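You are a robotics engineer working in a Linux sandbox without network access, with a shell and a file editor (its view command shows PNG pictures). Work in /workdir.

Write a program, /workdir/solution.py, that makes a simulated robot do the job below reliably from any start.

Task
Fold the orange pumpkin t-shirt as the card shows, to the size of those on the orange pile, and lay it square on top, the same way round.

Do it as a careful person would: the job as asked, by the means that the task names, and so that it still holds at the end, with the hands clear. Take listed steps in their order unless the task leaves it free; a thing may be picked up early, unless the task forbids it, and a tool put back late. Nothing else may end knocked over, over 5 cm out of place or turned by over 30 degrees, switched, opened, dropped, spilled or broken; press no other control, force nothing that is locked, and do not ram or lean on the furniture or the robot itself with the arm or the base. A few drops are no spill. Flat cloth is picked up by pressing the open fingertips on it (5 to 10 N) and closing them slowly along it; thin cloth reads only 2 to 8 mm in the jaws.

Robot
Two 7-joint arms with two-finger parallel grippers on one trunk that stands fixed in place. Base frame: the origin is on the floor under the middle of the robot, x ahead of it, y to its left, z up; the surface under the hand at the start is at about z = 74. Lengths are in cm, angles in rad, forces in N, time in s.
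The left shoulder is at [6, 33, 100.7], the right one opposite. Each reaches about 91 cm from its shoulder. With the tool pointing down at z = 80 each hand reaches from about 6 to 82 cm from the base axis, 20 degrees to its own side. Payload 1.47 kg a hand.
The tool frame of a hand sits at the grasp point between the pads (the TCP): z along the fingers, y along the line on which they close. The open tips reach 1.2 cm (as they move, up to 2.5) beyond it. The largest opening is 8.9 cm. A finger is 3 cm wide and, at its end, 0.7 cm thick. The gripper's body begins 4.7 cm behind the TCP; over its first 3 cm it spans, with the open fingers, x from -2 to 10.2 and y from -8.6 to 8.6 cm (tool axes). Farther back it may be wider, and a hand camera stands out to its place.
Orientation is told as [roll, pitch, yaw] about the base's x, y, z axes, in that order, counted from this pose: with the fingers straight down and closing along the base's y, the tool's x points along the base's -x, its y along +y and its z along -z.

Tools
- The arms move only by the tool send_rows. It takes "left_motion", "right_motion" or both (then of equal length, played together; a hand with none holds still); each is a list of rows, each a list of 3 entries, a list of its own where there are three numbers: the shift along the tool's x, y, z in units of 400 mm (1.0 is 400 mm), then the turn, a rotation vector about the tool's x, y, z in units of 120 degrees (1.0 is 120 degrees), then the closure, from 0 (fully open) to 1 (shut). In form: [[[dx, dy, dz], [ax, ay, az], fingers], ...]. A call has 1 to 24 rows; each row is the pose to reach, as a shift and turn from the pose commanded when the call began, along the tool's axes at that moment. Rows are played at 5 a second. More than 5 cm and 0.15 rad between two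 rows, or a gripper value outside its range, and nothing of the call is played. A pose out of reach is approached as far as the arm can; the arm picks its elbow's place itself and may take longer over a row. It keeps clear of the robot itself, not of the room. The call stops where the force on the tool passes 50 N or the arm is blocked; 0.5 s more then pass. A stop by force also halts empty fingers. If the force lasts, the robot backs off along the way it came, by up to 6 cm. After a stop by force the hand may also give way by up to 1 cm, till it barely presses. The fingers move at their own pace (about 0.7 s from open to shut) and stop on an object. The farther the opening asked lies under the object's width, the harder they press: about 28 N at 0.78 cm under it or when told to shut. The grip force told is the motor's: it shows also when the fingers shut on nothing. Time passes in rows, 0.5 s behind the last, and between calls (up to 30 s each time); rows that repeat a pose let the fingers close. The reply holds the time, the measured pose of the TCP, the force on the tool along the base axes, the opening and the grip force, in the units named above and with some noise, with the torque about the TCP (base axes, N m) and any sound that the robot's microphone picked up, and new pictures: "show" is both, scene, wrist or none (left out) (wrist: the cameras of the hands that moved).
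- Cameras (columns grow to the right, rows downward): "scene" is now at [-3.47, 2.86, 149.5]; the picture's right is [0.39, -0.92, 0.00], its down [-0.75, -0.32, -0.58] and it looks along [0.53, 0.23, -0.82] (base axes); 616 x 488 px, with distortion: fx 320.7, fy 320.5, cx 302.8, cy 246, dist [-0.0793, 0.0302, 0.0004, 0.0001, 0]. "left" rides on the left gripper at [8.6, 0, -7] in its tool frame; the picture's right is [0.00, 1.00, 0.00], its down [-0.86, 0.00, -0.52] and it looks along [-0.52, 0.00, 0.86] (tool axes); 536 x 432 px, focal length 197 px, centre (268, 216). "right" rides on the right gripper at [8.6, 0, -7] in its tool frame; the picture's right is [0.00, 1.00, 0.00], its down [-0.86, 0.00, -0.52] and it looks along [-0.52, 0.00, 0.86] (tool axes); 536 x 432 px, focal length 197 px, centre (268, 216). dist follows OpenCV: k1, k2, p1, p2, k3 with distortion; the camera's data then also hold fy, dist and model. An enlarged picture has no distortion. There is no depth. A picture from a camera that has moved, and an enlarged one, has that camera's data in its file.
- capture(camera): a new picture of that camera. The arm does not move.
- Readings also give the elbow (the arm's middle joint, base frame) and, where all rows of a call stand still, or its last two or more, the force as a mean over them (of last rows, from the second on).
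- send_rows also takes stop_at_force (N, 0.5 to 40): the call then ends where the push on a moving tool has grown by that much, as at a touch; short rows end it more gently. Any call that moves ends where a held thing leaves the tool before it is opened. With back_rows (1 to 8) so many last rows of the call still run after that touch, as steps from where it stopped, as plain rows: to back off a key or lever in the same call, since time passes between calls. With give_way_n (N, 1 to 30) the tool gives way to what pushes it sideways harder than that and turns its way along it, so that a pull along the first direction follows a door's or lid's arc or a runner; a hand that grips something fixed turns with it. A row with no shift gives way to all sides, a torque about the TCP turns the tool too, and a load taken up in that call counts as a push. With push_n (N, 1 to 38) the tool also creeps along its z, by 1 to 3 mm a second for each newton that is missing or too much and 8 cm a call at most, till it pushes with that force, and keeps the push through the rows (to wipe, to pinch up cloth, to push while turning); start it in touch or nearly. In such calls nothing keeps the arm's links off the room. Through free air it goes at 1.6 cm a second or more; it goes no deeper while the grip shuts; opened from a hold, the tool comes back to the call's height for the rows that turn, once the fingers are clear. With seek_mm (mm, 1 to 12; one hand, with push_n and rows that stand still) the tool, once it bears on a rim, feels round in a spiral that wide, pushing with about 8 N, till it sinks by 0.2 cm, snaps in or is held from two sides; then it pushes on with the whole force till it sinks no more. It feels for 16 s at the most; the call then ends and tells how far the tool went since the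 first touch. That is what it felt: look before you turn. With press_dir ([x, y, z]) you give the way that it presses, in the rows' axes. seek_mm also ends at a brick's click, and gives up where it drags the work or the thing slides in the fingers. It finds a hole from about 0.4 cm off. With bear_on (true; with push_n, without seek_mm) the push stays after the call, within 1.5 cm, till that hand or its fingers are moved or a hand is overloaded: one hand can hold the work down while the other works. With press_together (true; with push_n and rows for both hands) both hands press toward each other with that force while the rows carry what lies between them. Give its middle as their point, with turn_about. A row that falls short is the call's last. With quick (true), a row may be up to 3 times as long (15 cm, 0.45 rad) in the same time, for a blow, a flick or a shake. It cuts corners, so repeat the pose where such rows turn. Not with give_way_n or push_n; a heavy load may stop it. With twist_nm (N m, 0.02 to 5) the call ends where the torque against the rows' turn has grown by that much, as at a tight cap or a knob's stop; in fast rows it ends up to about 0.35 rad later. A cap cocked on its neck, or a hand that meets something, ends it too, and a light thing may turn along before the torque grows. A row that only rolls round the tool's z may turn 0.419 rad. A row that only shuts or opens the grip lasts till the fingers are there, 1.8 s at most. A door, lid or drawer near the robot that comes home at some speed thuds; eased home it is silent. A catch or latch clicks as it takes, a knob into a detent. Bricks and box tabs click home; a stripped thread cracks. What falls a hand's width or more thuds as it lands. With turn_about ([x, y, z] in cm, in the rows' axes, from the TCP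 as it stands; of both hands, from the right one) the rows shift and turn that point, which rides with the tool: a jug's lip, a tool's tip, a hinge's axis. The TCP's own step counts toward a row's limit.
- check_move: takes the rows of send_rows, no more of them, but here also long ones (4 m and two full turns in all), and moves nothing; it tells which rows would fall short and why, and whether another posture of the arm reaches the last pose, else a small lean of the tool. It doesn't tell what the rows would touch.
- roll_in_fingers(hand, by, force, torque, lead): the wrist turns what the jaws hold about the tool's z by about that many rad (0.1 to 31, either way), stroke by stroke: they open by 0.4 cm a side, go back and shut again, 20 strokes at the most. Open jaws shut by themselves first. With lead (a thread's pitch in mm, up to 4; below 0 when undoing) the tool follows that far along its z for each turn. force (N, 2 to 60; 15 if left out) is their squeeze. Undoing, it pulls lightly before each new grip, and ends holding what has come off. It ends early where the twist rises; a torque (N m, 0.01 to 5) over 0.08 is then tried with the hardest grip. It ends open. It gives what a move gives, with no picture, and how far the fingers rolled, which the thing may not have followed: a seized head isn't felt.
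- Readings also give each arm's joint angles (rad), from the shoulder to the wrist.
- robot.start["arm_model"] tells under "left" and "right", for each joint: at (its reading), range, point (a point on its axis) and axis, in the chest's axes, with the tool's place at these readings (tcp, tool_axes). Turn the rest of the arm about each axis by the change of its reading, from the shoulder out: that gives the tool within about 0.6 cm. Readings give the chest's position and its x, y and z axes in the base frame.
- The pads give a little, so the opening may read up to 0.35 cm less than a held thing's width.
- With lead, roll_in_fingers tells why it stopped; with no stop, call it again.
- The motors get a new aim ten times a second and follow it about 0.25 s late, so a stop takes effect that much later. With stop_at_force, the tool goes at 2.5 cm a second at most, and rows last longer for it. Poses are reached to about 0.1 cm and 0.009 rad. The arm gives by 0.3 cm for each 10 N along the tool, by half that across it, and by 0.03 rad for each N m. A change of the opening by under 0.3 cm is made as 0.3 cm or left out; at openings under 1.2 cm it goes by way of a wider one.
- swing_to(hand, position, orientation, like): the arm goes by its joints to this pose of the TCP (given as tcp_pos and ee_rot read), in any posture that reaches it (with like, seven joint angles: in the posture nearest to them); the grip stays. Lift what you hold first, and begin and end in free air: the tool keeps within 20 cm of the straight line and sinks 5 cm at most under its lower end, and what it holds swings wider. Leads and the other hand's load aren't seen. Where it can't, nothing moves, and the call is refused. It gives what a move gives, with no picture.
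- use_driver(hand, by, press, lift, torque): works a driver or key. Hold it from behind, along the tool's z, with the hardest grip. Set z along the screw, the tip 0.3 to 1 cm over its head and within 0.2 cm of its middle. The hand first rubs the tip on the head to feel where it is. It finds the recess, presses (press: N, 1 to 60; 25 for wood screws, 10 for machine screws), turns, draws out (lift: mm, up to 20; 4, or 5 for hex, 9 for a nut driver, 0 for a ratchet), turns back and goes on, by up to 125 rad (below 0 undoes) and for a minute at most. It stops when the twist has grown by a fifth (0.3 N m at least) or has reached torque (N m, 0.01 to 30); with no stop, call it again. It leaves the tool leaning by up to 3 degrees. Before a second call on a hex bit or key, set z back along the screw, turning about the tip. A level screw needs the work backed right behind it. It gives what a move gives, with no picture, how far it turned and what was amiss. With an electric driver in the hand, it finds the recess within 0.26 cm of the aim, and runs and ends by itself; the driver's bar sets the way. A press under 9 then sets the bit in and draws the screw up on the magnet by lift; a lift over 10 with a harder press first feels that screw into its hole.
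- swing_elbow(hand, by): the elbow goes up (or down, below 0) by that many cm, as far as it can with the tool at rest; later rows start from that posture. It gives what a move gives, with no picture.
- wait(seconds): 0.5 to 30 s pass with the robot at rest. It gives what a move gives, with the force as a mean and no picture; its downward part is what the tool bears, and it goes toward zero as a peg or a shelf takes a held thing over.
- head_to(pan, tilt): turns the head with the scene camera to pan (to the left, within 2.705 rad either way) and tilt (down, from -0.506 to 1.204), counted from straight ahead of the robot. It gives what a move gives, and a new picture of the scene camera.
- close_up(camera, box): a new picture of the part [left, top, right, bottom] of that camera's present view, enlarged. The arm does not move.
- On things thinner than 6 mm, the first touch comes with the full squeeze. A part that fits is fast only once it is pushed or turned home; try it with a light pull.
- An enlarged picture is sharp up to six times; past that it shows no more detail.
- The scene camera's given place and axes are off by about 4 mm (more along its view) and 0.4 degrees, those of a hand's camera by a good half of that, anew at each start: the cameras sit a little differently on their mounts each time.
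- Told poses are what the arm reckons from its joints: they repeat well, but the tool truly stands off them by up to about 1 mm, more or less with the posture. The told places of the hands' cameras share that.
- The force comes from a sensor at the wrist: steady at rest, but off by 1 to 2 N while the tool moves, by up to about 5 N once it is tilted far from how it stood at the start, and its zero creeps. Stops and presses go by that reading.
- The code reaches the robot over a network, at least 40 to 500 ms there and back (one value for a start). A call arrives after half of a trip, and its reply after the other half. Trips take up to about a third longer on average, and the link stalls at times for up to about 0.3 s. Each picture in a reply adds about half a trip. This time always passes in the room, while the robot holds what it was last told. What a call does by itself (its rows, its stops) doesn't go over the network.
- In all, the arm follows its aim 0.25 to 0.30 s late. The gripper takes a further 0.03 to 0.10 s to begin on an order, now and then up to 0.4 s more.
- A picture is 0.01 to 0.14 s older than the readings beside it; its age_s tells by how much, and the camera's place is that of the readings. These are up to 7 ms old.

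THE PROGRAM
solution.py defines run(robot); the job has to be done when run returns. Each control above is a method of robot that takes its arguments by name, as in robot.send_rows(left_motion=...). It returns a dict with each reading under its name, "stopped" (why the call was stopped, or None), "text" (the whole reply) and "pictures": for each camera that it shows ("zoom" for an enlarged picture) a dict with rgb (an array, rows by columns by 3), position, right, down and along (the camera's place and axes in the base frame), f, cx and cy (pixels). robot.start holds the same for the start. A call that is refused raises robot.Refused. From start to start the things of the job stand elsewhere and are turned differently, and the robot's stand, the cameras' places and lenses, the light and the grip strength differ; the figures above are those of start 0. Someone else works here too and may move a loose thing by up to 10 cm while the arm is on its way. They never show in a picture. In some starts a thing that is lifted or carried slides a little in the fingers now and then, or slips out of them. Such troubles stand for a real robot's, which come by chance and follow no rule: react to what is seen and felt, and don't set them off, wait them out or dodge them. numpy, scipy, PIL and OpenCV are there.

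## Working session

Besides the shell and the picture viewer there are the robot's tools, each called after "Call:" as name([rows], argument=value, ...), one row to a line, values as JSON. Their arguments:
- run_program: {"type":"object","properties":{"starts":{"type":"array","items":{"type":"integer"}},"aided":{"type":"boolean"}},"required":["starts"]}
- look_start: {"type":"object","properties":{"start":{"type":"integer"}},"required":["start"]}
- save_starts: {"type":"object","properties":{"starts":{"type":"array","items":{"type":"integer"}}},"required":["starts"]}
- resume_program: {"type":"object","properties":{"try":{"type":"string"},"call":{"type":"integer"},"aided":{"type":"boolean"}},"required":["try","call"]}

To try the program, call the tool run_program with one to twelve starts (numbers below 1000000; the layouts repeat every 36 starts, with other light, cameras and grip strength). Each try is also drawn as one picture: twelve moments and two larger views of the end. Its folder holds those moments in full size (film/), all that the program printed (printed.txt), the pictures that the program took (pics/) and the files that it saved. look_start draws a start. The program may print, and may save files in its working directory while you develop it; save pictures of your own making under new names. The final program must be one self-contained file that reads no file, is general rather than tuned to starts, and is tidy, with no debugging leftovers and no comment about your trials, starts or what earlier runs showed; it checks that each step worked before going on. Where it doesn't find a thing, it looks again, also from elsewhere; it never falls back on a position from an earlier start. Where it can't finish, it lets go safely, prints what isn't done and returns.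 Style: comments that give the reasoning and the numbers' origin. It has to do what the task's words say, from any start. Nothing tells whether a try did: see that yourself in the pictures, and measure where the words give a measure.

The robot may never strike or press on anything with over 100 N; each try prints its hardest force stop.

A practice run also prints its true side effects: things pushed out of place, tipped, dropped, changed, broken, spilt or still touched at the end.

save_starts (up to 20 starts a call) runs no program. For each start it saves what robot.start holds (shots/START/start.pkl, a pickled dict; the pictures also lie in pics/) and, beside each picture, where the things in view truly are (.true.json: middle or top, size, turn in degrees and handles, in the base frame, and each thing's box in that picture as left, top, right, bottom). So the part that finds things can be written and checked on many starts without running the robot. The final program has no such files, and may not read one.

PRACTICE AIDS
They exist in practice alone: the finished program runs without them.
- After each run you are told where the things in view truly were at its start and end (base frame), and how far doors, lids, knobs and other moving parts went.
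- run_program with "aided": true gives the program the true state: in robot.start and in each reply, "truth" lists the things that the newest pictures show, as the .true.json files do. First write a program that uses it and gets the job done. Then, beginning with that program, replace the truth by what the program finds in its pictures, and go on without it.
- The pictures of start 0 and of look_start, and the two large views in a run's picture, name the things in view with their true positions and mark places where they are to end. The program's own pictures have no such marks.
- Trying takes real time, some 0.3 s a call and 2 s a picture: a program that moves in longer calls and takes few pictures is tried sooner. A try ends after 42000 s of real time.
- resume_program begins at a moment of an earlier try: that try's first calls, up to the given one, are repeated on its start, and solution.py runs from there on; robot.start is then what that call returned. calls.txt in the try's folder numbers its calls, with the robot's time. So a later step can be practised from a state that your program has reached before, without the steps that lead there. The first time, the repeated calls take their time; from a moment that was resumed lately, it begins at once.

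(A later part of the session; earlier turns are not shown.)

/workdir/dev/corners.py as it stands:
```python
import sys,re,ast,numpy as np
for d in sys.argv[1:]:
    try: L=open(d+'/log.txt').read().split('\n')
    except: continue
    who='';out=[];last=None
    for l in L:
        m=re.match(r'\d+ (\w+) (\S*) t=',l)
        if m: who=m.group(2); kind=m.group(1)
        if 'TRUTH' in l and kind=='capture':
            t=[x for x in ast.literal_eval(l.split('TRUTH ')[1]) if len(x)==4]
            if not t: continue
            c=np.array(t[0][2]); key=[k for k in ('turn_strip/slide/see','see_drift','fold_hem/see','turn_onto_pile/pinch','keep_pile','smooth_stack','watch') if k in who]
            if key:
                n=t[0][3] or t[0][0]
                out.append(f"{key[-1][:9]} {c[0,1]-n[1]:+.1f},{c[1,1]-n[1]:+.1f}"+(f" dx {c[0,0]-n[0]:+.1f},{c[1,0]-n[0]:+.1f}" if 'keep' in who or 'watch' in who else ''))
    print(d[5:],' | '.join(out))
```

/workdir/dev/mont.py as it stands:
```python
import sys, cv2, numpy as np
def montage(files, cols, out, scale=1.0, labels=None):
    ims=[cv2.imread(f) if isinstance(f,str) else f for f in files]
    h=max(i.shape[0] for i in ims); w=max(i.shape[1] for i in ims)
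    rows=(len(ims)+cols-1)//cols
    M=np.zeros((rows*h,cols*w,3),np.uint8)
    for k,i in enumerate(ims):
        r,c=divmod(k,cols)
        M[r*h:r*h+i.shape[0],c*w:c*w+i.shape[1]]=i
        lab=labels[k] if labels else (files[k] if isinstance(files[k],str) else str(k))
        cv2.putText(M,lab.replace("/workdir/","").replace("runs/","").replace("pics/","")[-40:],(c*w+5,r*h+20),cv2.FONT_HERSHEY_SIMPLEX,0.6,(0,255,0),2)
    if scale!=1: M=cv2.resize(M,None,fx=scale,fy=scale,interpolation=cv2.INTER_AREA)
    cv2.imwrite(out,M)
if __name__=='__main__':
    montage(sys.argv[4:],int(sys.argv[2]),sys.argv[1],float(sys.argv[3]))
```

Call:
run_program(starts=[21,57,56,74,109,59], aided=true)

```text
start 21: the program ran to its end; ended at 394 s after 196 calls; force stops 0; side effects: none; picture: runs/046_start21/film.png
truly, at the start (base frame, cm): orange pumpkin t-shirt middle [57.3, 31.7, 74.2], its own corners (two of the hem, then the upper outer ends) [[36.8, 46.8, 74.2], [36.8, 16.6, 74.2], [67.4, 8.7, 74.3], [67.4, 54.7, 74.3]], the middle of its top edge [75.3, 31.7, 74.2], 100% lying open; fudge bar middle [49.5, -7.5, 75.1], turned -4.0 degrees; orange treat box left inner wall middle [50.0, -19.2, 74.1], turned to 0.0 degrees (shut 90.0, open 0.0); folded pumpkin t-shirt middle [54.4, 71.1, 77.0], turned -85.0 degrees; folded pumpkin t-shirt middle [53.9, 70.4, 75.0], turned -88.0 degrees; orange treat box left wall top middle [50.0, -21.9, 74.1], turned to 0.0 degrees (shut 90.0, open 0.0); orange treat box left outer wall middle [50.0, -24.7, 74.1], turned to -0.0 degrees (shut 90.0, open 0.0); orange treat box left front ear middle [42.4, -25.3, 74.1], turned to -0.0 degrees (shut 90.0, open 0.0)
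truly, at the end (base frame, cm): orange pumpkin t-shirt middle [53.5, 71.0, 79.1], its own corners (two of the hem, then the upper outer ends) [[61.9, 75.1, 78.9], [62.3, 68.8, 78.7], [59.1, 75.8, 79.7], [55.0, 67.0, 79.0]], the middle of its top edge [64.1, 72.1, 78.0], 28% lying open; orange treat box left front ear middle [42.4, -25.3, 74.1], turned to -0.0 degrees (shut 90.0, open 0.0); orange treat box front wall middle [42.3, -36.0, 74.1], turned to 0.0 degrees (shut 90.0, open 0.0); orange treat box left outer wall middle [50.0, -24.7, 74.1], turned to -0.0 degrees (shut 90.0, open 0.0); orange treat box left wall top middle [50.0, -21.9, 74.1], turned to 0.0 degrees (shut 90.0, open 0.0); orange treat box left inner wall middle [50.0, -19.2, 74.1], turned to 0.0 degrees (shut 90.0, open 0.0); orange treat box middle [50.0, -36.0, 74.1], turned -90.0 degrees; folded pumpkin t-shirt middle [54.3, 71.0, 77.0], turned -86.0 degrees; orange treat box right front ear middle [42.4, -46.8, 74.1], turned to -0.0 degrees (shut 90.0, open 0.0); orange treat box left back ear middle [57.6, -25.3, 74.1], turned to 0.0 degrees (shut 90.0, open 0.0); folded pumpkin t-shirt middle [53.8, 70.5, 75.0], turned -89.0 degrees; fudge bar middle [49.5, -7.5, 75.1], turned -4.0 degrees; orange treat box back wall middle [57.7, -36.0, 74.1], turned to -0.0 degrees (shut 90.0, open 0.0); orange treat box right outer wall middle [50.0, -47.3, 74.1], turned to -0.0 degrees (shut 90.0, open 0.0); orange treat box right wall top middle [50.0, -50.1, 74.1], turned to 0.0 degrees (shut 90.0, open 0.0); orange treat box right inner wall middle [50.0, -52.8, 74.1], turned to 0.0 degrees (shut 90.0, open 0.0)
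truly, parts that move: orange treat box left inner wall turns from 90 (shut) to 0 (open) degrees: 0 at the start, 0 to 0 on the way, 0 at the end; orange treat box left wall top turns from 90 (shut) to 0 (open) degrees: 0 at the start, 0 to 0 on the way, 0 at the end; orange treat box left outer wall turns from 90 (shut) to 0 (open) degrees: -0 at the start, -0 to -0 on the way, -0 at the end; orange treat box left front ear turns from 90 (shut) to 0 (open) degrees: -0 at the start, -0 to -0 on the way, -0 at the end; orange treat box left back ear turns from 90 (shut) to 0 (open) degrees: 0 at the start, 0 to 0 on the way, 0 at the end; orange treat box left lid wing turns from 90 (shut) to 0 (open) degrees: 0 at the start, 0 to 0 on the way, 0 at the end; orange treat box front wall turns from 90 (shut) to 0 (open) degrees: 0 at the start, 0 to 0 on the way, 0 at the end; orange treat box back wall turns from 90 (shut) to 0 (open) degrees: -0 at the start, -0 to -0 on the way, -0 at the end
The stack measures 16.8 x 20.0 cm; its edges are within 1.4 cm of the pile's.

start 57: the program ran to its end; ended at 359 s after 193 calls; force stops 0; side effects: none; picture: runs/046_start57/film.png
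truly, at the start (base frame, cm): orange pumpkin t-shirt middle [57.3, 31.7, 74.2], its own corners (two of the hem, then the upper outer ends) [[36.8, 46.8, 74.2], [36.8, 16.6, 74.2], [67.4, 8.7, 74.3], [67.4, 54.7, 74.3]], the middle of its top edge [75.3, 31.7, 74.2], 100% lying open; fudge bar middle [49.5, -7.5, 75.1], turned -4.0 degrees; orange treat box left inner wall middle [50.0, -19.2, 74.1], turned to 0.0 degrees (shut 90.0, open 0.0); orange treat box left wall top middle [50.0, -21.9, 74.1], turned to 0.0 degrees (shut 90.0, open 0.0); orange treat box left outer wall middle [50.0, -24.7, 74.1], turned to -0.0 degrees (shut 90.0, open 0.0); orange treat box left front ear middle [42.4, -25.2, 74.1], turned to -0.0 degrees (shut 90.0, open 0.0); orange treat box left back ear middle [57.6, -25.2, 74.1], turned to 0.0 degrees (shut 90.0, open 0.0); folded pumpkin t-shirt middle [54.4, 71.1, 77.0], turned -85.0 degrees; folded pumpkin t-shirt middle [53.9, 70.4, 75.0], turned -88.0 degrees; orange treat box left lid wing middle [65.4, -26.5, 74.1], turned to 0.0 degrees (shut 90.0, open 0.0); orange treat box middle [50.0, -36.0, 74.1], turned -90.0 degrees; orange treat box front wall middle [42.3, -36.0, 74.1], turned to 0.0 degrees (shut 90.0, open 0.0)
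truly, at the end (base frame, cm): orange pumpkin t-shirt middle [53.8, 70.0, 79.2], its own corners (two of the hem, then the upper outer ends) [[62.7, 74.4, 78.8], [62.4, 67.1, 79.1], [58.0, 74.5, 79.6], [56.6, 65.4, 79.0]], the middle of its top edge [63.6, 69.8, 78.2], 26% lying open; orange treat box left front ear middle [42.4, -25.2, 74.1], turned to -0.0 degrees (shut 90.0, open 0.0); orange treat box front wall middle [42.3, -36.0, 74.1], turned to 0.0 degrees (shut 90.0, open 0.0); orange treat box left outer wall middle [50.0, -24.7, 74.1], turned to -0.0 degrees (shut 90.0, open 0.0); orange treat box left wall top middle [50.0, -21.9, 74.1], turned to 0.0 degrees (shut 90.0, open 0.0); orange treat box left inner wall middle [50.0, -19.2, 74.1], turned to 0.0 degrees (shut 90.0, open 0.0); orange treat box middle [50.0, -36.0, 74.1], turned -90.0 degrees; folded pumpkin t-shirt middle [54.7, 70.9, 77.0], turned -83.0 degrees; orange treat box right front ear middle [42.4, -46.8, 74.1], turned to -0.0 degrees (shut 90.0, open 0.0); orange treat box left back ear middle [57.6, -25.2, 74.1], turned to 0.0 degrees (shut 90.0, open 0.0); folded pumpkin t-shirt middle [54.3, 70.6, 75.0], turned -86.0 degrees; fudge bar middle [49.5, -7.5, 75.1], turned -4.0 degrees; orange treat box back wall middle [57.7, -36.0, 74.1], turned to -0.0 degrees (shut 90.0, open 0.0); orange treat box right outer wall middle [50.0, -47.3, 74.1], turned to -0.0 degrees (shut 90.0, open 0.0); orange treat box right wall top middle [50.0, -50.1, 74.1], turned to 0.0 degrees (shut 90.0, open 0.0); orange treat box right inner wall middle [50.0, -52.8, 74.1], turned to 0.0 degrees (shut 90.0, open 0.0)
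truly, parts that move: orange treat box left inner wall turns from 90 (shut) to 0 (open) degrees: 0 at the start, 0 to 0 on the way, 0 at the end; orange treat box left wall top turns from 90 (shut) to 0 (open) degrees: 0 at the start, 0 to 0 on the way, 0 at the end; orange treat box left outer wall turns from 90 (shut) to 0 (open) degrees: -0 at the start, -0 to -0 on the way, -0 at the end; orange treat box left front ear turns from 90 (shut) to 0 (open) degrees: -0 at the start, -0 to -0 on the way, -0 at the end; orange treat box left back ear turns from 90 (shut) to 0 (open) degrees: 0 at the start, 0 to 0 on the way, 0 at the end; orange treat box left lid wing turns from 90 (shut) to 0 (open) degrees: 0 at the start, 0 to 0 on the way, 0 at the end; orange treat box front wall turns from 90 (shut) to 0 (open) degrees: 0 at the start, 0 to 0 on the way, 0 at the end; orange treat box back wall turns from 90 (shut) to 0 (open) degrees: -0 at the start, -0 to -0 on the way, -0 at the end
The stack measures 17.2 x 19.5 cm; its edges are within 0.8 cm of the pile's.

start 56: the program ran to its end; ended at 442 s after 196 calls; force stops 0; side effects: none; picture: runs/046_start56/film.png
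truly, at the start (base frame, cm): orange pumpkin t-shirt middle [54.9, 28.3, 74.2], its own corners (two of the hem, then the upper outer ends) [[33.9, 42.7, 74.2], [34.9, 12.6, 74.2], [65.7, 5.6, 74.3], [64.3, 51.6, 74.3]], the middle of its top edge [72.9, 28.9, 74.2], 100% lying open; fudge bar middle [44.5, -12.5, 75.1], turned -4.0 degrees; orange treat box left inner wall middle [45.0, -24.2, 74.1], turned to 0.0 degrees (shut 90.0, open 0.0); folded pumpkin t-shirt middle [48.0, 66.3, 77.0], turned -96.0 degrees; orange treat box left wall top middle [45.0, -26.9, 74.1], turned to 0.0 degrees (shut 90.0, open 0.0); folded pumpkin t-shirt middle [47.3, 65.6, 75.0], turned -99.0 degrees; orange treat box left back ear middle [52.6, -30.3, 74.1], turned to 0.0 degrees (shut 90.0, open 0.0); orange treat box left outer wall middle [45.0, -29.7, 74.1], turned to -0.0 degrees (shut 90.0, open 0.0); orange treat box left lid wing middle [60.4, -31.6, 74.1], turned to 0.0 degrees (shut 90.0, open 0.0); orange treat box left front ear middle [37.4, -30.3, 74.1], turned to -0.0 degrees (shut 90.0, open 0.0)
truly, at the end (base frame, cm): orange pumpkin t-shirt middle [47.2, 66.4, 79.2], its own corners (two of the hem, then the upper outer ends) [[56.1, 68.8, 79.3], [55.1, 61.9, 78.2], [52.1, 70.5, 79.9], [49.3, 63.3, 79.5]], the middle of its top edge [57.8, 65.6, 78.1], 28% lying open; orange treat box left front ear middle [37.4, -30.3, 74.1], turned to -0.0 degrees (shut 90.0, open 0.0); orange treat box left wall top middle [45.0, -26.9, 74.1], turned to 0.0 degrees (shut 90.0, open 0.0); orange treat box left outer wall middle [45.0, -29.7, 74.1], turned to -0.0 degrees (shut 90.0, open 0.0); orange treat box left inner wall middle [45.0, -24.2, 74.1], turned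 to 0.0 degrees (shut 90.0, open 0.0); orange treat box front wall middle [37.3, -41.0, 74.1], turned to 0.0 degrees (shut 90.0, open 0.0); fudge bar middle [44.5, -12.5, 75.1], turned -4.0 degrees; orange treat box middle [45.0, -41.0, 74.1], turned -90.0 degrees; orange treat box left back ear middle [52.6, -30.3, 74.1], turned to 0.0 degrees (shut 90.0, open 0.0); folded pumpkin t-shirt middle [47.8, 66.3, 77.0], turned -97.0 degrees; orange treat box back wall middle [52.7, -41.0, 74.1], turned to -0.0 degrees (shut 90.0, open 0.0); folded pumpkin t-shirt middle [47.0, 65.7, 75.0], turned -100.0 degrees; orange treat box right front ear middle [37.4, -51.8, 74.1], turned to -0.0 degrees (shut 90.0, open 0.0); orange treat box left lid wing middle [60.4, -31.6, 74.1], turned to 0.0 degrees (shut 90.0, open 0.0); orange treat box right outer wall middle [45.0, -52.3, 74.1], turned to -0.0 degrees (shut 90.0, open 0.0); orange treat box lid middle [60.2, -41.0, 74.1], turned to -0.0 degrees (shut 90.0, open 0.0)
truly, parts that move: orange treat box left inner wall turns from 90 (shut) to 0 (open) degrees: 0 at the start, 0 to 0 on the way, 0 at the end; orange treat box left wall top turns from 90 (shut) to 0 (open) degrees: 0 at the start, 0 to 0 on the way, 0 at the end; orange treat box left back ear turns from 90 (shut) to 0 (open) degrees: 0 at the start, 0 to 0 on the way, 0 at the end; orange treat box left outer wall turns from 90 (shut) to 0 (open) degrees: -0 at the start, -0 to -0 on the way, -0 at the end; orange treat box left lid wing turns from 90 (shut) to 0 (open) degrees: 0 at the start, 0 to 0 on the way, 0 at the end; orange treat box left front ear turns from 90 (shut) to 0 (open) degrees: -0 at the start, -0 to -0 on the way, -0 at the end; orange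 treat box back wall turns from 90 (shut) to 0 (open) degrees: -0 at the start, -0 to -0 on the way, -0 at the end; orange treat box lid turns from 90 (shut) to 0 (open) degrees: -0 at the start, -0 to -0 on the way, -0 at the end
The stack measures 16.8 x 20.0 cm; its edges are within 1.4 cm of the pile's.

start 74: the program ran to its end; ended at 405 s after 194 calls; force stops 0; side effects: none; picture: runs/046_start74/film.png
truly, at the start (base frame, cm): orange pumpkin t-shirt middle [51.3, 28.9, 74.2], its own corners (two of the hem, then the upper outer ends) [[30.1, 43.0, 74.2], [31.5, 12.9, 74.2], [62.4, 6.4, 74.3], [60.3, 52.4, 74.3]], the middle of its top edge [69.3, 29.8, 74.2], 100% lying open; fudge bar middle [44.5, -12.5, 75.1], turned -4.0 degrees; folded pumpkin t-shirt middle [45.6, 65.3, 77.0], turned -99.0 degrees; folded pumpkin t-shirt middle [44.8, 64.7, 75.0], turned -102.0 degrees; orange treat box left inner wall middle [45.0, -24.2, 74.1], turned to 0.0 degrees (shut 90.0, open 0.0); orange treat box left wall top middle [45.0, -26.9, 74.1], turned to 0.0 degrees (shut 90.0, open 0.0); orange treat box left outer wall middle [45.0, -29.7, 74.1], turned to -0.0 degrees (shut 90.0, open 0.0); orange treat box left back ear middle [52.6, -30.3, 74.1], turned to 0.0 degrees (shut 90.0, open 0.0); orange treat box left front ear middle [37.4, -30.3, 74.1], turned to -0.0 degrees (shut 90.0, open 0.0)
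truly, at the end (base frame, cm): orange pumpkin t-shirt middle [43.9, 64.7, 79.2], its own corners (two of the hem, then the upper outer ends) [[53.2, 66.5, 78.7], [52.0, 61.2, 79.2], [49.2, 68.7, 79.7], [44.4, 60.1, 79.1]], the middle of its top edge [54.2, 64.7, 78.3], 27% lying open; orange treat box left front ear middle [37.4, -30.3, 74.1], turned to -0.0 degrees (shut 90.0, open 0.0); orange treat box left wall top middle [45.0, -26.9, 74.1], turned to 0.0 degrees (shut 90.0, open 0.0); orange treat box left outer wall middle [45.0, -29.7, 74.1], turned to -0.0 degrees (shut 90.0, open 0.0); orange treat box left inner wall middle [45.0, -24.2, 74.1], turned to 0.0 degrees (shut 90.0, open 0.0); orange treat box front wall middle [37.3, -41.0, 74.1], turned to 0.0 degrees (shut 90.0, open 0.0); fudge bar middle [44.5, -12.5, 75.1], turned -4.0 degrees; orange treat box middle [45.0, -41.0, 74.1], turned -90.0 degrees; orange treat box left back ear middle [52.6, -30.3, 74.1], turned to 0.0 degrees (shut 90.0, open 0.0); folded pumpkin t-shirt middle [45.3, 64.9, 77.0], turned -94.0 degrees; orange treat box back wall middle [52.7, -41.0, 74.1], turned to -0.0 degrees (shut 90.0, open 0.0); folded pumpkin t-shirt middle [44.6, 64.3, 75.0], turned -97.0 degrees; orange treat box right front ear middle [37.4, -51.8, 74.1], turned to -0.0 degrees (shut 90.0, open 0.0); orange treat box left lid wing middle [60.4, -31.6, 74.1], turned to 0.0 degrees (shut 90.0, open 0.0); orange treat box right outer wall middle [45.0, -52.3, 74.1], turned to -0.0 degrees (shut 90.0, open 0.0); orange treat box lid middle [60.2, -41.0, 74.1], turned to -0.0 degrees (shut 90.0, open 0.0)
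truly, parts that move: orange treat box left inner wall turns from 90 (shut) to 0 (open) degrees: 0 at the start, 0 to 0 on the way, 0 at the end; orange treat box left wall top turns from 90 (shut) to 0 (open) degrees: 0 at the start, 0 to 0 on the way, 0 at the end; orange treat box left outer wall turns from 90 (shut) to 0 (open) degrees: -0 at the start, -0 to -0 on the way, -0 at the end; orange treat box left back ear turns from 90 (shut) to 0 (open) degrees: 0 at the start, 0 to 0 on the way, 0 at the end; orange treat box left front ear turns from 90 (shut) to 0 (open) degrees: -0 at the start, -0 to -0 on the way, -0 at the end; orange treat box left lid wing turns from 90 (shut) to 0 (open) degrees: 0 at the start, 0 to 0 on the way, 0 at the end; orange treat box back wall turns from 90 (shut) to 0 (open) degrees: -0 at the start, -0 to -0 on the way, -0 at the end; orange treat box front wall turns from 90 (shut) to 0 (open) degrees: 0 at the start, 0 to 0 on the way, 0 at the end
The stack measures 16.4 x 20.1 cm; its edges are within 1.0 cm of the pile's.

start 109: the program ran to its end; ended at 397 s after 194 calls; force stops 0; side effects: none; picture: runs/046_start109/film.png
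truly, at the start (base frame, cm): orange pumpkin t-shirt middle [60.7, 35.1, 74.2], its own corners (two of the hem, then the upper outer ends) [[39.4, 49.0, 74.2], [41.1, 19.0, 74.2], [72.0, 12.7, 74.3], [69.5, 58.7, 74.3]], the middle of its top edge [78.7, 36.1, 74.2], 100% lying open; fudge bar middle [49.5, -7.5, 75.1], turned -4.0 degrees; orange treat box left inner wall middle [50.0, -19.2, 74.1], turned to 0.0 degrees (shut 90.0, open 0.0); orange treat box left wall top middle [50.0, -21.9, 74.1], turned to 0.0 degrees (shut 90.0, open 0.0); folded pumpkin t-shirt middle [51.5, 70.1, 77.0], turned -90.0 degrees; orange treat box left outer wall middle [50.0, -24.7, 74.1], turned to -0.0 degrees (shut 90.0, open 0.0); folded pumpkin t-shirt middle [51.0, 69.4, 75.0], turned -93.0 degrees; orange treat box left front ear middle [42.4, -25.2, 74.1], turned to -0.0 degrees (shut 90.0, open 0.0); orange treat box left back ear middle [57.6, -25.2, 74.1], turned to 0.0 degrees (shut 90.0, open 0.0)
truly, at the end (base frame, cm): orange pumpkin t-shirt middle [50.8, 70.5, 79.2], its own corners (two of the hem, then the upper outer ends) [[59.0, 73.4, 78.3], [57.9, 67.5, 78.8], [56.1, 74.1, 80.2], [51.8, 67.1, 79.4]], the middle of its top edge [61.4, 69.9, 78.0], 27% lying open; orange treat box left front ear middle [42.4, -25.2, 74.1], turned to -0.0 degrees (shut 90.0, open 0.0); orange treat box front wall middle [42.3, -36.0, 74.1], turned to 0.0 degrees (shut 90.0, open 0.0); orange treat box left outer wall middle [50.0, -24.7, 74.1], turned to -0.0 degrees (shut 90.0, open 0.0); orange treat box left wall top middle [50.0, -21.9, 74.1], turned to 0.0 degrees (shut 90.0, open 0.0); orange treat box left inner wall middle [50.0, -19.2, 74.1], turned to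 0.0 degrees (shut 90.0, open 0.0); orange treat box middle [50.0, -36.0, 74.1], turned -90.0 degrees; folded pumpkin t-shirt middle [51.3, 70.2, 77.0], turned -91.0 degrees; orange treat box right front ear middle [42.4, -46.8, 74.1], turned to -0.0 degrees (shut 90.0, open 0.0); orange treat box left back ear middle [57.6, -25.2, 74.1], turned to 0.0 degrees (shut 90.0, open 0.0); folded pumpkin t-shirt middle [50.7, 69.7, 75.0], turned -93.0 degrees; fudge bar middle [49.5, -7.5, 75.1], turned -4.0 degrees; orange treat box back wall middle [57.7, -36.0, 74.1], turned to -0.0 degrees (shut 90.0, open 0.0); orange treat box right outer wall middle [50.0, -47.3, 74.1], turned to -0.0 degrees (shut 90.0, open 0.0); orange treat box right wall top middle [50.0, -50.1, 74.1], turned to 0.0 degrees (shut 90.0, open 0.0); orange treat box right inner wall middle [50.0, -52.8, 74.1], turned to 0.0 degrees (shut 90.0, open 0.0)
truly, parts that move: orange treat box left inner wall turns from 90 (shut) to 0 (open) degrees: 0 at the start, 0 to 0 on the way, 0 at the end; orange treat box left wall top turns from 90 (shut) to 0 (open) degrees: 0 at the start, 0 to 0 on the way, 0 at the end; orange treat box left outer wall turns from 90 (shut) to 0 (open) degrees: -0 at the start, -0 to -0 on the way, -0 at the end; orange treat box left front ear turns from 90 (shut) to 0 (open) degrees: -0 at the start, -0 to -0 on the way, -0 at the end; orange treat box left back ear turns from 90 (shut) to 0 (open) degrees: 0 at the start, 0 to 0 on the way, 0 at the end; orange treat box left lid wing turns from 90 (shut) to 0 (open) degrees: 0 at the start, 0 to 0 on the way, 0 at the end; orange treat box front wall turns from 90 (shut) to 0 (open) degrees: 0 at the start, 0 to 0 on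 the way, 0 at the end; orange treat box back wall turns from 90 (shut) to 0 (open) degrees: -0 at the start, -0 to -0 on the way, -0 at the end
The stack measures 16.4 x 19.8 cm; its edges are within 1.2 cm of the pile's.

start 59: the program ran to its end; ended at 356 s after 194 calls; force stops 0; side effects: none; picture: runs/046_start59/film.png
truly, at the start (base frame, cm): orange pumpkin t-shirt middle [58.5, 28.1, 74.2], its own corners (two of the hem, then the upper outer ends) [[37.6, 42.7, 74.2], [38.4, 12.6, 74.2], [69.1, 5.3, 74.3], [68.0, 51.4, 74.3]], the middle of its top edge [76.5, 28.6, 74.2], 100% lying open; fudge bar middle [49.5, -12.5, 75.1], turned -4.0 degrees; folded pumpkin t-shirt middle [49.5, 65.9, 77.0], turned -87.0 degrees; folded pumpkin t-shirt middle [49.0, 65.1, 75.0], turned -90.0 degrees; orange treat box left inner wall middle [50.0, -24.2, 74.1], turned to 0.0 degrees (shut 90.0, open 0.0); orange treat box left wall top middle [50.0, -26.9, 74.1], turned to 0.0 degrees (shut 90.0, open 0.0); orange treat box left outer wall middle [50.0, -29.7, 74.1], turned to -0.0 degrees (shut 90.0, open 0.0); orange treat box left front ear middle [42.4, -30.2, 74.1], turned to -0.0 degrees (shut 90.0, open 0.0); orange treat box left back ear middle [57.6, -30.2, 74.1], turned to 0.0 degrees (shut 90.0, open 0.0); orange treat box left lid wing middle [65.4, -31.5, 74.1], turned to 0.0 degrees (shut 90.0, open 0.0)
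truly, at the end (base frame, cm): orange pumpkin t-shirt middle [48.7, 65.9, 79.2], its own corners (two of the hem, then the upper outer ends) [[56.7, 69.9, 78.6], [56.8, 63.0, 78.6], [53.4, 69.1, 80.1], [51.3, 62.0, 79.4]], the middle of its top edge [58.9, 66.8, 78.2], 29% lying open; orange treat box left front ear middle [42.4, -30.2, 74.1], turned to -0.0 degrees (shut 90.0, open 0.0); orange treat box left wall top middle [50.0, -26.9, 74.1], turned to 0.0 degrees (shut 90.0, open 0.0); orange treat box left outer wall middle [50.0, -29.7, 74.1], turned to -0.0 degrees (shut 90.0, open 0.0); orange treat box left inner wall middle [50.0, -24.2, 74.1], turned to 0.0 degrees (shut 90.0, open 0.0); orange treat box front wall middle [42.3, -41.0, 74.1], turned to 0.0 degrees (shut 90.0, open 0.0); fudge bar middle [49.5, -12.5, 75.1], turned -4.0 degrees; folded pumpkin t-shirt middle [49.6, 65.9, 77.0], turned -88.0 degrees; orange treat box middle [50.0, -41.0, 74.1], turned -90.0 degrees; orange treat box left back ear middle [57.6, -30.2, 74.1], turned to 0.0 degrees (shut 90.0, open 0.0); folded pumpkin t-shirt middle [49.1, 65.3, 75.0], turned -91.0 degrees; orange treat box right front ear middle [42.4, -51.8, 74.1], turned to -0.0 degrees (shut 90.0, open 0.0); orange treat box back wall middle [57.7, -41.0, 74.1], turned to -0.0 degrees (shut 90.0, open 0.0); orange treat box right outer wall middle [50.0, -52.3, 74.1], turned to -0.0 degrees (shut 90.0, open 0.0); orange treat box left lid wing middle [65.4, -31.5, 74.1], turned to 0.0 degrees (shut 90.0, open 0.0); orange treat box right wall top middle [50.0, -55.1, 74.1], turned to 0.0 degrees (shut 90.0, open 0.0)
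truly, parts that move: orange treat box left inner wall turns from 90 (shut) to 0 (open) degrees: 0 at the start, 0 to 0 on the way, 0 at the end; orange treat box left wall top turns from 90 (shut) to 0 (open) degrees: 0 at the start, 0 to 0 on the way, 0 at the end; orange treat box left outer wall turns from 90 (shut) to 0 (open) degrees: -0 at the start, -0 to -0 on the way, -0 at the end; orange treat box left front ear turns from 90 (shut) to 0 (open) degrees: -0 at the start, -0 to -0 on the way, -0 at the end; orange treat box left back ear turns from 90 (shut) to 0 (open) degrees: 0 at the start, 0 to 0 on the way, 0 at the end; orange treat box left lid wing turns from 90 (shut) to 0 (open) degrees: 0 at the start, 0 to 0 on the way, 0 at the end; orange treat box front wall turns from 90 (shut) to 0 (open) degrees: 0 at the start, 0 to 0 on the way, 0 at the end; orange treat box back wall turns from 90 (shut) to 0 (open) degrees: -0 at the start, -0 to -0 on the way, -0 at the end
The stack measures 17.2 x 20.0 cm; its edges are within 1.2 cm of the pile's.
```

```bash
cd /workdir && python3 dev/corners.py runs/046_* | cut -c1-230; grep "NOTE tab" runs/046_*/log.txt; python3 dev/mont.py /tmp/a.png 6 0.65 runs/046_*/k05.png runs/046_*/k06.png runs/046_*/k08.png
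```

```text
046_start109 turn_stri +1.2,-1.6 | see_drift +1.3,-1.7 | fold_hem/ +1.1,-0.8 | turn_onto +1.2,-0.8 | keep_pile +3.8,-1.9 dx -1.9,-3.0 | smooth_st +3.7,-2.6 | smooth_st +3.4,-2.6
046_start21 turn_stri +3.8,-0.7 | see_drift +3.5,-1.0 | fold_hem/ +2.8,-2.1 | turn_onto +2.8,-2.1 | keep_pile +2.8,-3.0 dx -2.2,-2.2 | smooth_st +3.1,-3.2 | smooth_st +3.2,-3.1
046_start56 turn_stri +1.5,-2.9 | see_drift +1.5,-3.3 | fold_hem/ +2.3,-1.4 | turn_onto +2.3,-1.5 | keep_pile +2.8,-2.9 dx -2.2,-2.2 | smooth_st +2.9,-3.5 | smooth_st +2.9,-4.1
046_start57 turn_stri +3.3,-1.6 | see_drift +3.2,-3.1 | fold_hem/ +1.5,-2.8 | turn_onto +1.5,-2.9 | keep_pile +4.0,-2.9 dx -1.6,-3.3 | smooth_st +4.6,-2.7 | smooth_st +4.5,-2.6
046_start59 turn_stri +2.6,-4.2 | see_drift +1.3,-5.3 | fold_hem/ +2.2,-4.6 | turn_onto +2.2,-4.5 | keep_pile +3.4,-3.3 dx -1.7,-2.5 | smooth_st +3.0,-4.0 | smooth_st +3.1,-3.8 | smooth_st +3.1,-3.8
046_start74 turn_stri +1.1,-3.5 | see_drift +0.4,-3.3 | fold_hem/ +0.6,-3.9 | turn_onto +0.6,-3.8 | keep_pile +1.2,-3.8 dx -1.7,-2.2 | smooth_st +1.8,-3.3 | smooth_st +1.7,-3.6
runs/046_start109/log.txt:NOTE tab 3.9+8.1j -0.59 collar 9.2-0.5j
runs/046_start109/log.txt:NOTE tab 4.0+8.0j -0.60 collar 9.5-0.4j
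runs/046_start21/log.txt:NOTE tab 4.1+7.8j -0.36 collar 9.1-0.6j
runs/046_start21/log.txt:NOTE tab 5.2-8.8j 0.02 collar 9.4-0.2j
runs/046_start56/log.txt:NOTE tab 5.5-8.4j -0.14 collar 9.4+0.2j
runs/046_start56/log.txt:NOTE tab 4.7-8.7j 0.04 collar 9.5+0.1j
runs/046_start57/log.txt:NOTE tab 5.1+8.8j 0.39 collar 9.0-1.1j
runs/046_start57/log.txt:NOTE tab 5.2+8.8j 0.41 collar 9.2-1.0j
runs/046_start59/log.txt:NOTE tab 4.4-8.6j 0.22 collar 9.2+0.3j
runs/046_start59/log.txt:NOTE tab 5.1-8.8j 0.46 collar 9.5+0.3j
runs/046_start74/log.txt:NOTE tab 6.2-8.2j -0.55 collar 9.3+0.3j
runs/046_start74/log.txt:NOTE tab 4.4-8.4j -0.41 collar 9.4+0.5j
```

View /tmp/a.png

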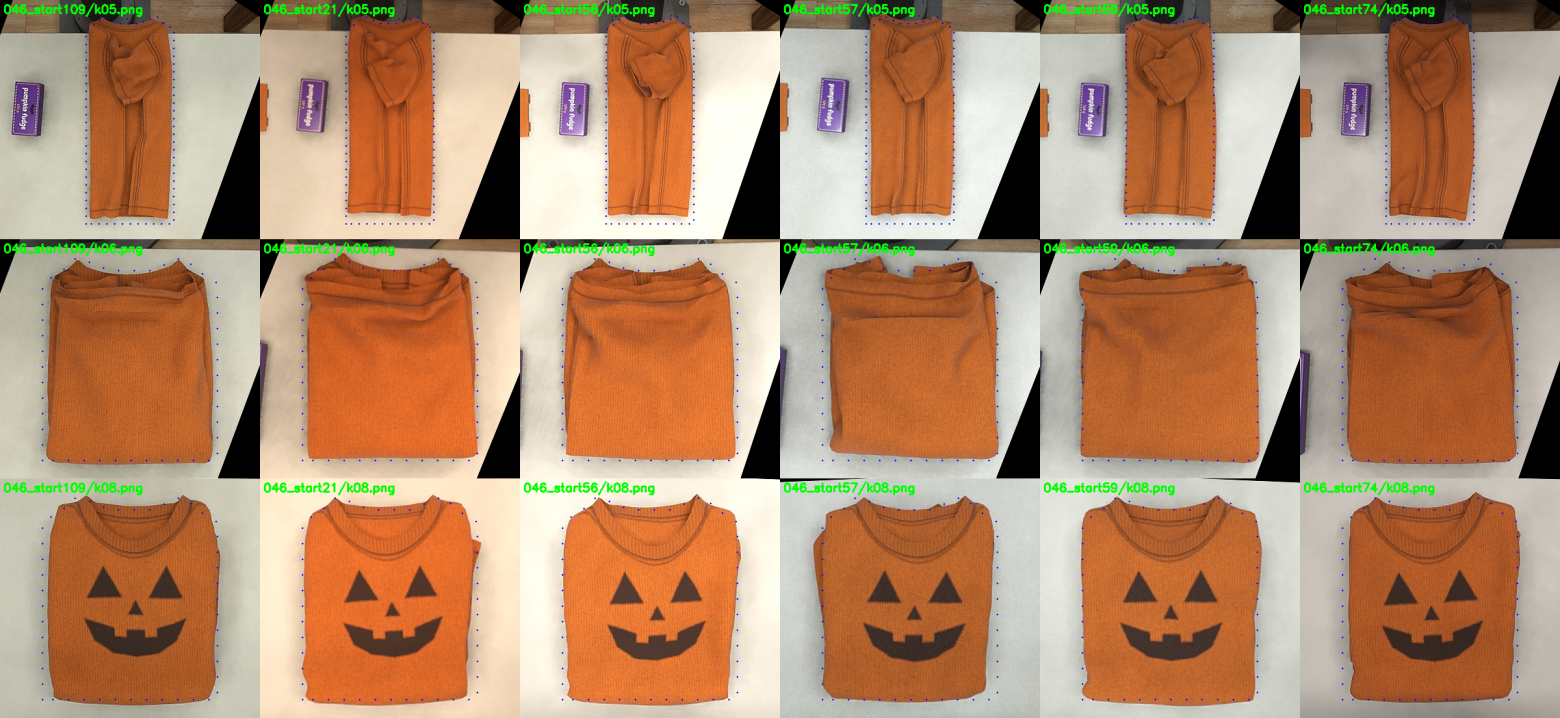

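```bash
cd /workdir && cat src/*.py > solution.py && python3 -m py_compile solution.py && cp solution.py dev/final_v2.py && awk 'length>120{print FNR": "length}' solution.py; grep -n -A9 "def tuck" solution.py; grep -n -A30 "def tab" solution.py; grep -niE "trial|start [0-9]|truth|debug|open\(|imwrite" solution.py
```

```text
703:    def tuck(self, point, by):
704-        """Push a point of the stack's side inward, with shut fingers that pass just over the pile."""
705-        arms, stack = self.arms, self.pile
706-        out = 1j * np.sign(point.imag) * stack.along
707-        at = stack.place(point) + 0.7 * out  # a finger's thickness
708-        touch = Pose(at, PILE_TOP + 0.2, closing_along(out, 45 * DEG), 0j, 0)
709-        beside, above = touch.moved(2 * out), touch.moved(2 * out, 4)
710-        arms.travel({"left": above})
711-        arms.move({"left": [beside, touch.moved(-by * out), beside, above]}, 5)
712-
456:    def table_edge(self, at):
457-        """The x at which the pale table top ends, between that place and the robot."""
458-        beside = abs(PLAN[0].imag - at.imag) < 30
459-        # The floor beyond the edge is darker than the top, and coloured.
460-        share = ((self.colourful < 0.3) & (self.paleness(at) > 0.65))[:, beside].mean(1)
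461-        x = PLAN[:, 0].real
462-        off = x[(share < 0.2) & (x < at.real - 10)]
463-        return off.max() if len(off) else None
464-
465-
466-# ---------------------------------------------------------------------------- the job
467-
468-# Lying nearly across the robot, the shirt has its hem by the right hand and its sleeves by the
469-# left one, and just fits between the table's edge and the card, which stands 45 cm behind that.
470-LAID_ALONG = turn(70 * DEG)
471-HEM_WIDTH = 14.2  # the hem end spreads while it hangs; folded narrower, it stays hidden under the front
472-SPACING = 6.0  # hands back to back stand this far to either side of the middle
473-SPLAY = 4 * DEG  # and they lean apart, for the wrists are thicker than the hands
474-PILE_TOP = 4.0  # two folded shirts, each 2 cm thick
475-MOVED = 1.7  # seen from two places, an edge that has not moved agrees to about 1 cm
476-NEAT, STICKING_OUT = 2.5, 1.5  # a neat garment's size and edges may be so far off, and so much may stick out
477-
478-# A pinch: the point of the edge, the way into the cloth, and how much cloth (cm) the jaws take.
479-Grip = namedtuple("Grip", "edge inward yaw bite lean", defaults=(0j,))
480-
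481-
482-def eased(count):
483-    """Parts of a way, up to 1, that begin and end slowly."""
484-    part = np.arange(1, count + 1) / count
485-    return part * part * (3 - 2 * part)
486-
--
882:    def tab(self):
883-        """The stack's outermost point by the hem's corners, and how much too wide it is there."""
884-        stack = self.pile
885-        rim = stack.outline[stack.outline.real > LENGTH / 5]
886-        return rim[abs((rim - stack.collar()).imag).argmax()], np.ptp(rim.imag) - WIDTH
887-
888-    def smooth_stack(self):
889-        """Tuck the hem in and pat the shirt flat, then measure the stack against the bare pile."""
890-        pile = self.pile
891-        self.pile = self.see_pile(pile.origin)
892-        point, excess = self.tab()
893-        if excess > 0.6:  # more than the front's own width varies by
894-            self.tuck(point, excess + 0.7)  # the cloth springs back a little
895-        self.pat([u + v for u in (3.5, 0, -3.5, -7) for v in (1.7j, -1.7j)])
896-        stack = self.pile = self.see_pile(pile.origin)
897-        outline, bare = xy((stack.place(stack.outline) - pile.origin) / pile.along), xy(pile.outline)
898-        over = np.append(outline.max(0) - bare.max(0), bare.min(0) - outline.min(0)).max()
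899-        length, width = np.ptp(outline, axis=0)
900-        print(f"The stack measures {width:.1f} x {length:.1f} cm; its edges are within {over:.1f} cm of the pile's.")
901-        if abs(np.angle(stack.along / pile.along)) > 10 * DEG:
902-            raise Failed("it lies askew")
903-        if max(over, abs(length - LENGTH), abs(width - WIDTH)) > NEAT:
904-            raise Failed("its size or its edges are off")
905-        if self.tab()[1] > STICKING_OUT:
906-            raise Failed("its hem sticks out")
907-
908-    def push_pile(self, goal, part, skew):
909-        """Push the pile by its lowest shirt, along that part of a smooth curve to the goal. The open
910-        fingers make a fence that steers it, as long as it goes the way that the fence faces.
911-        The top is turned by skew against the lowest shirt; gives the skew that is seen afterwards."""
912-        arms, pile = self.arms, self.pile
```

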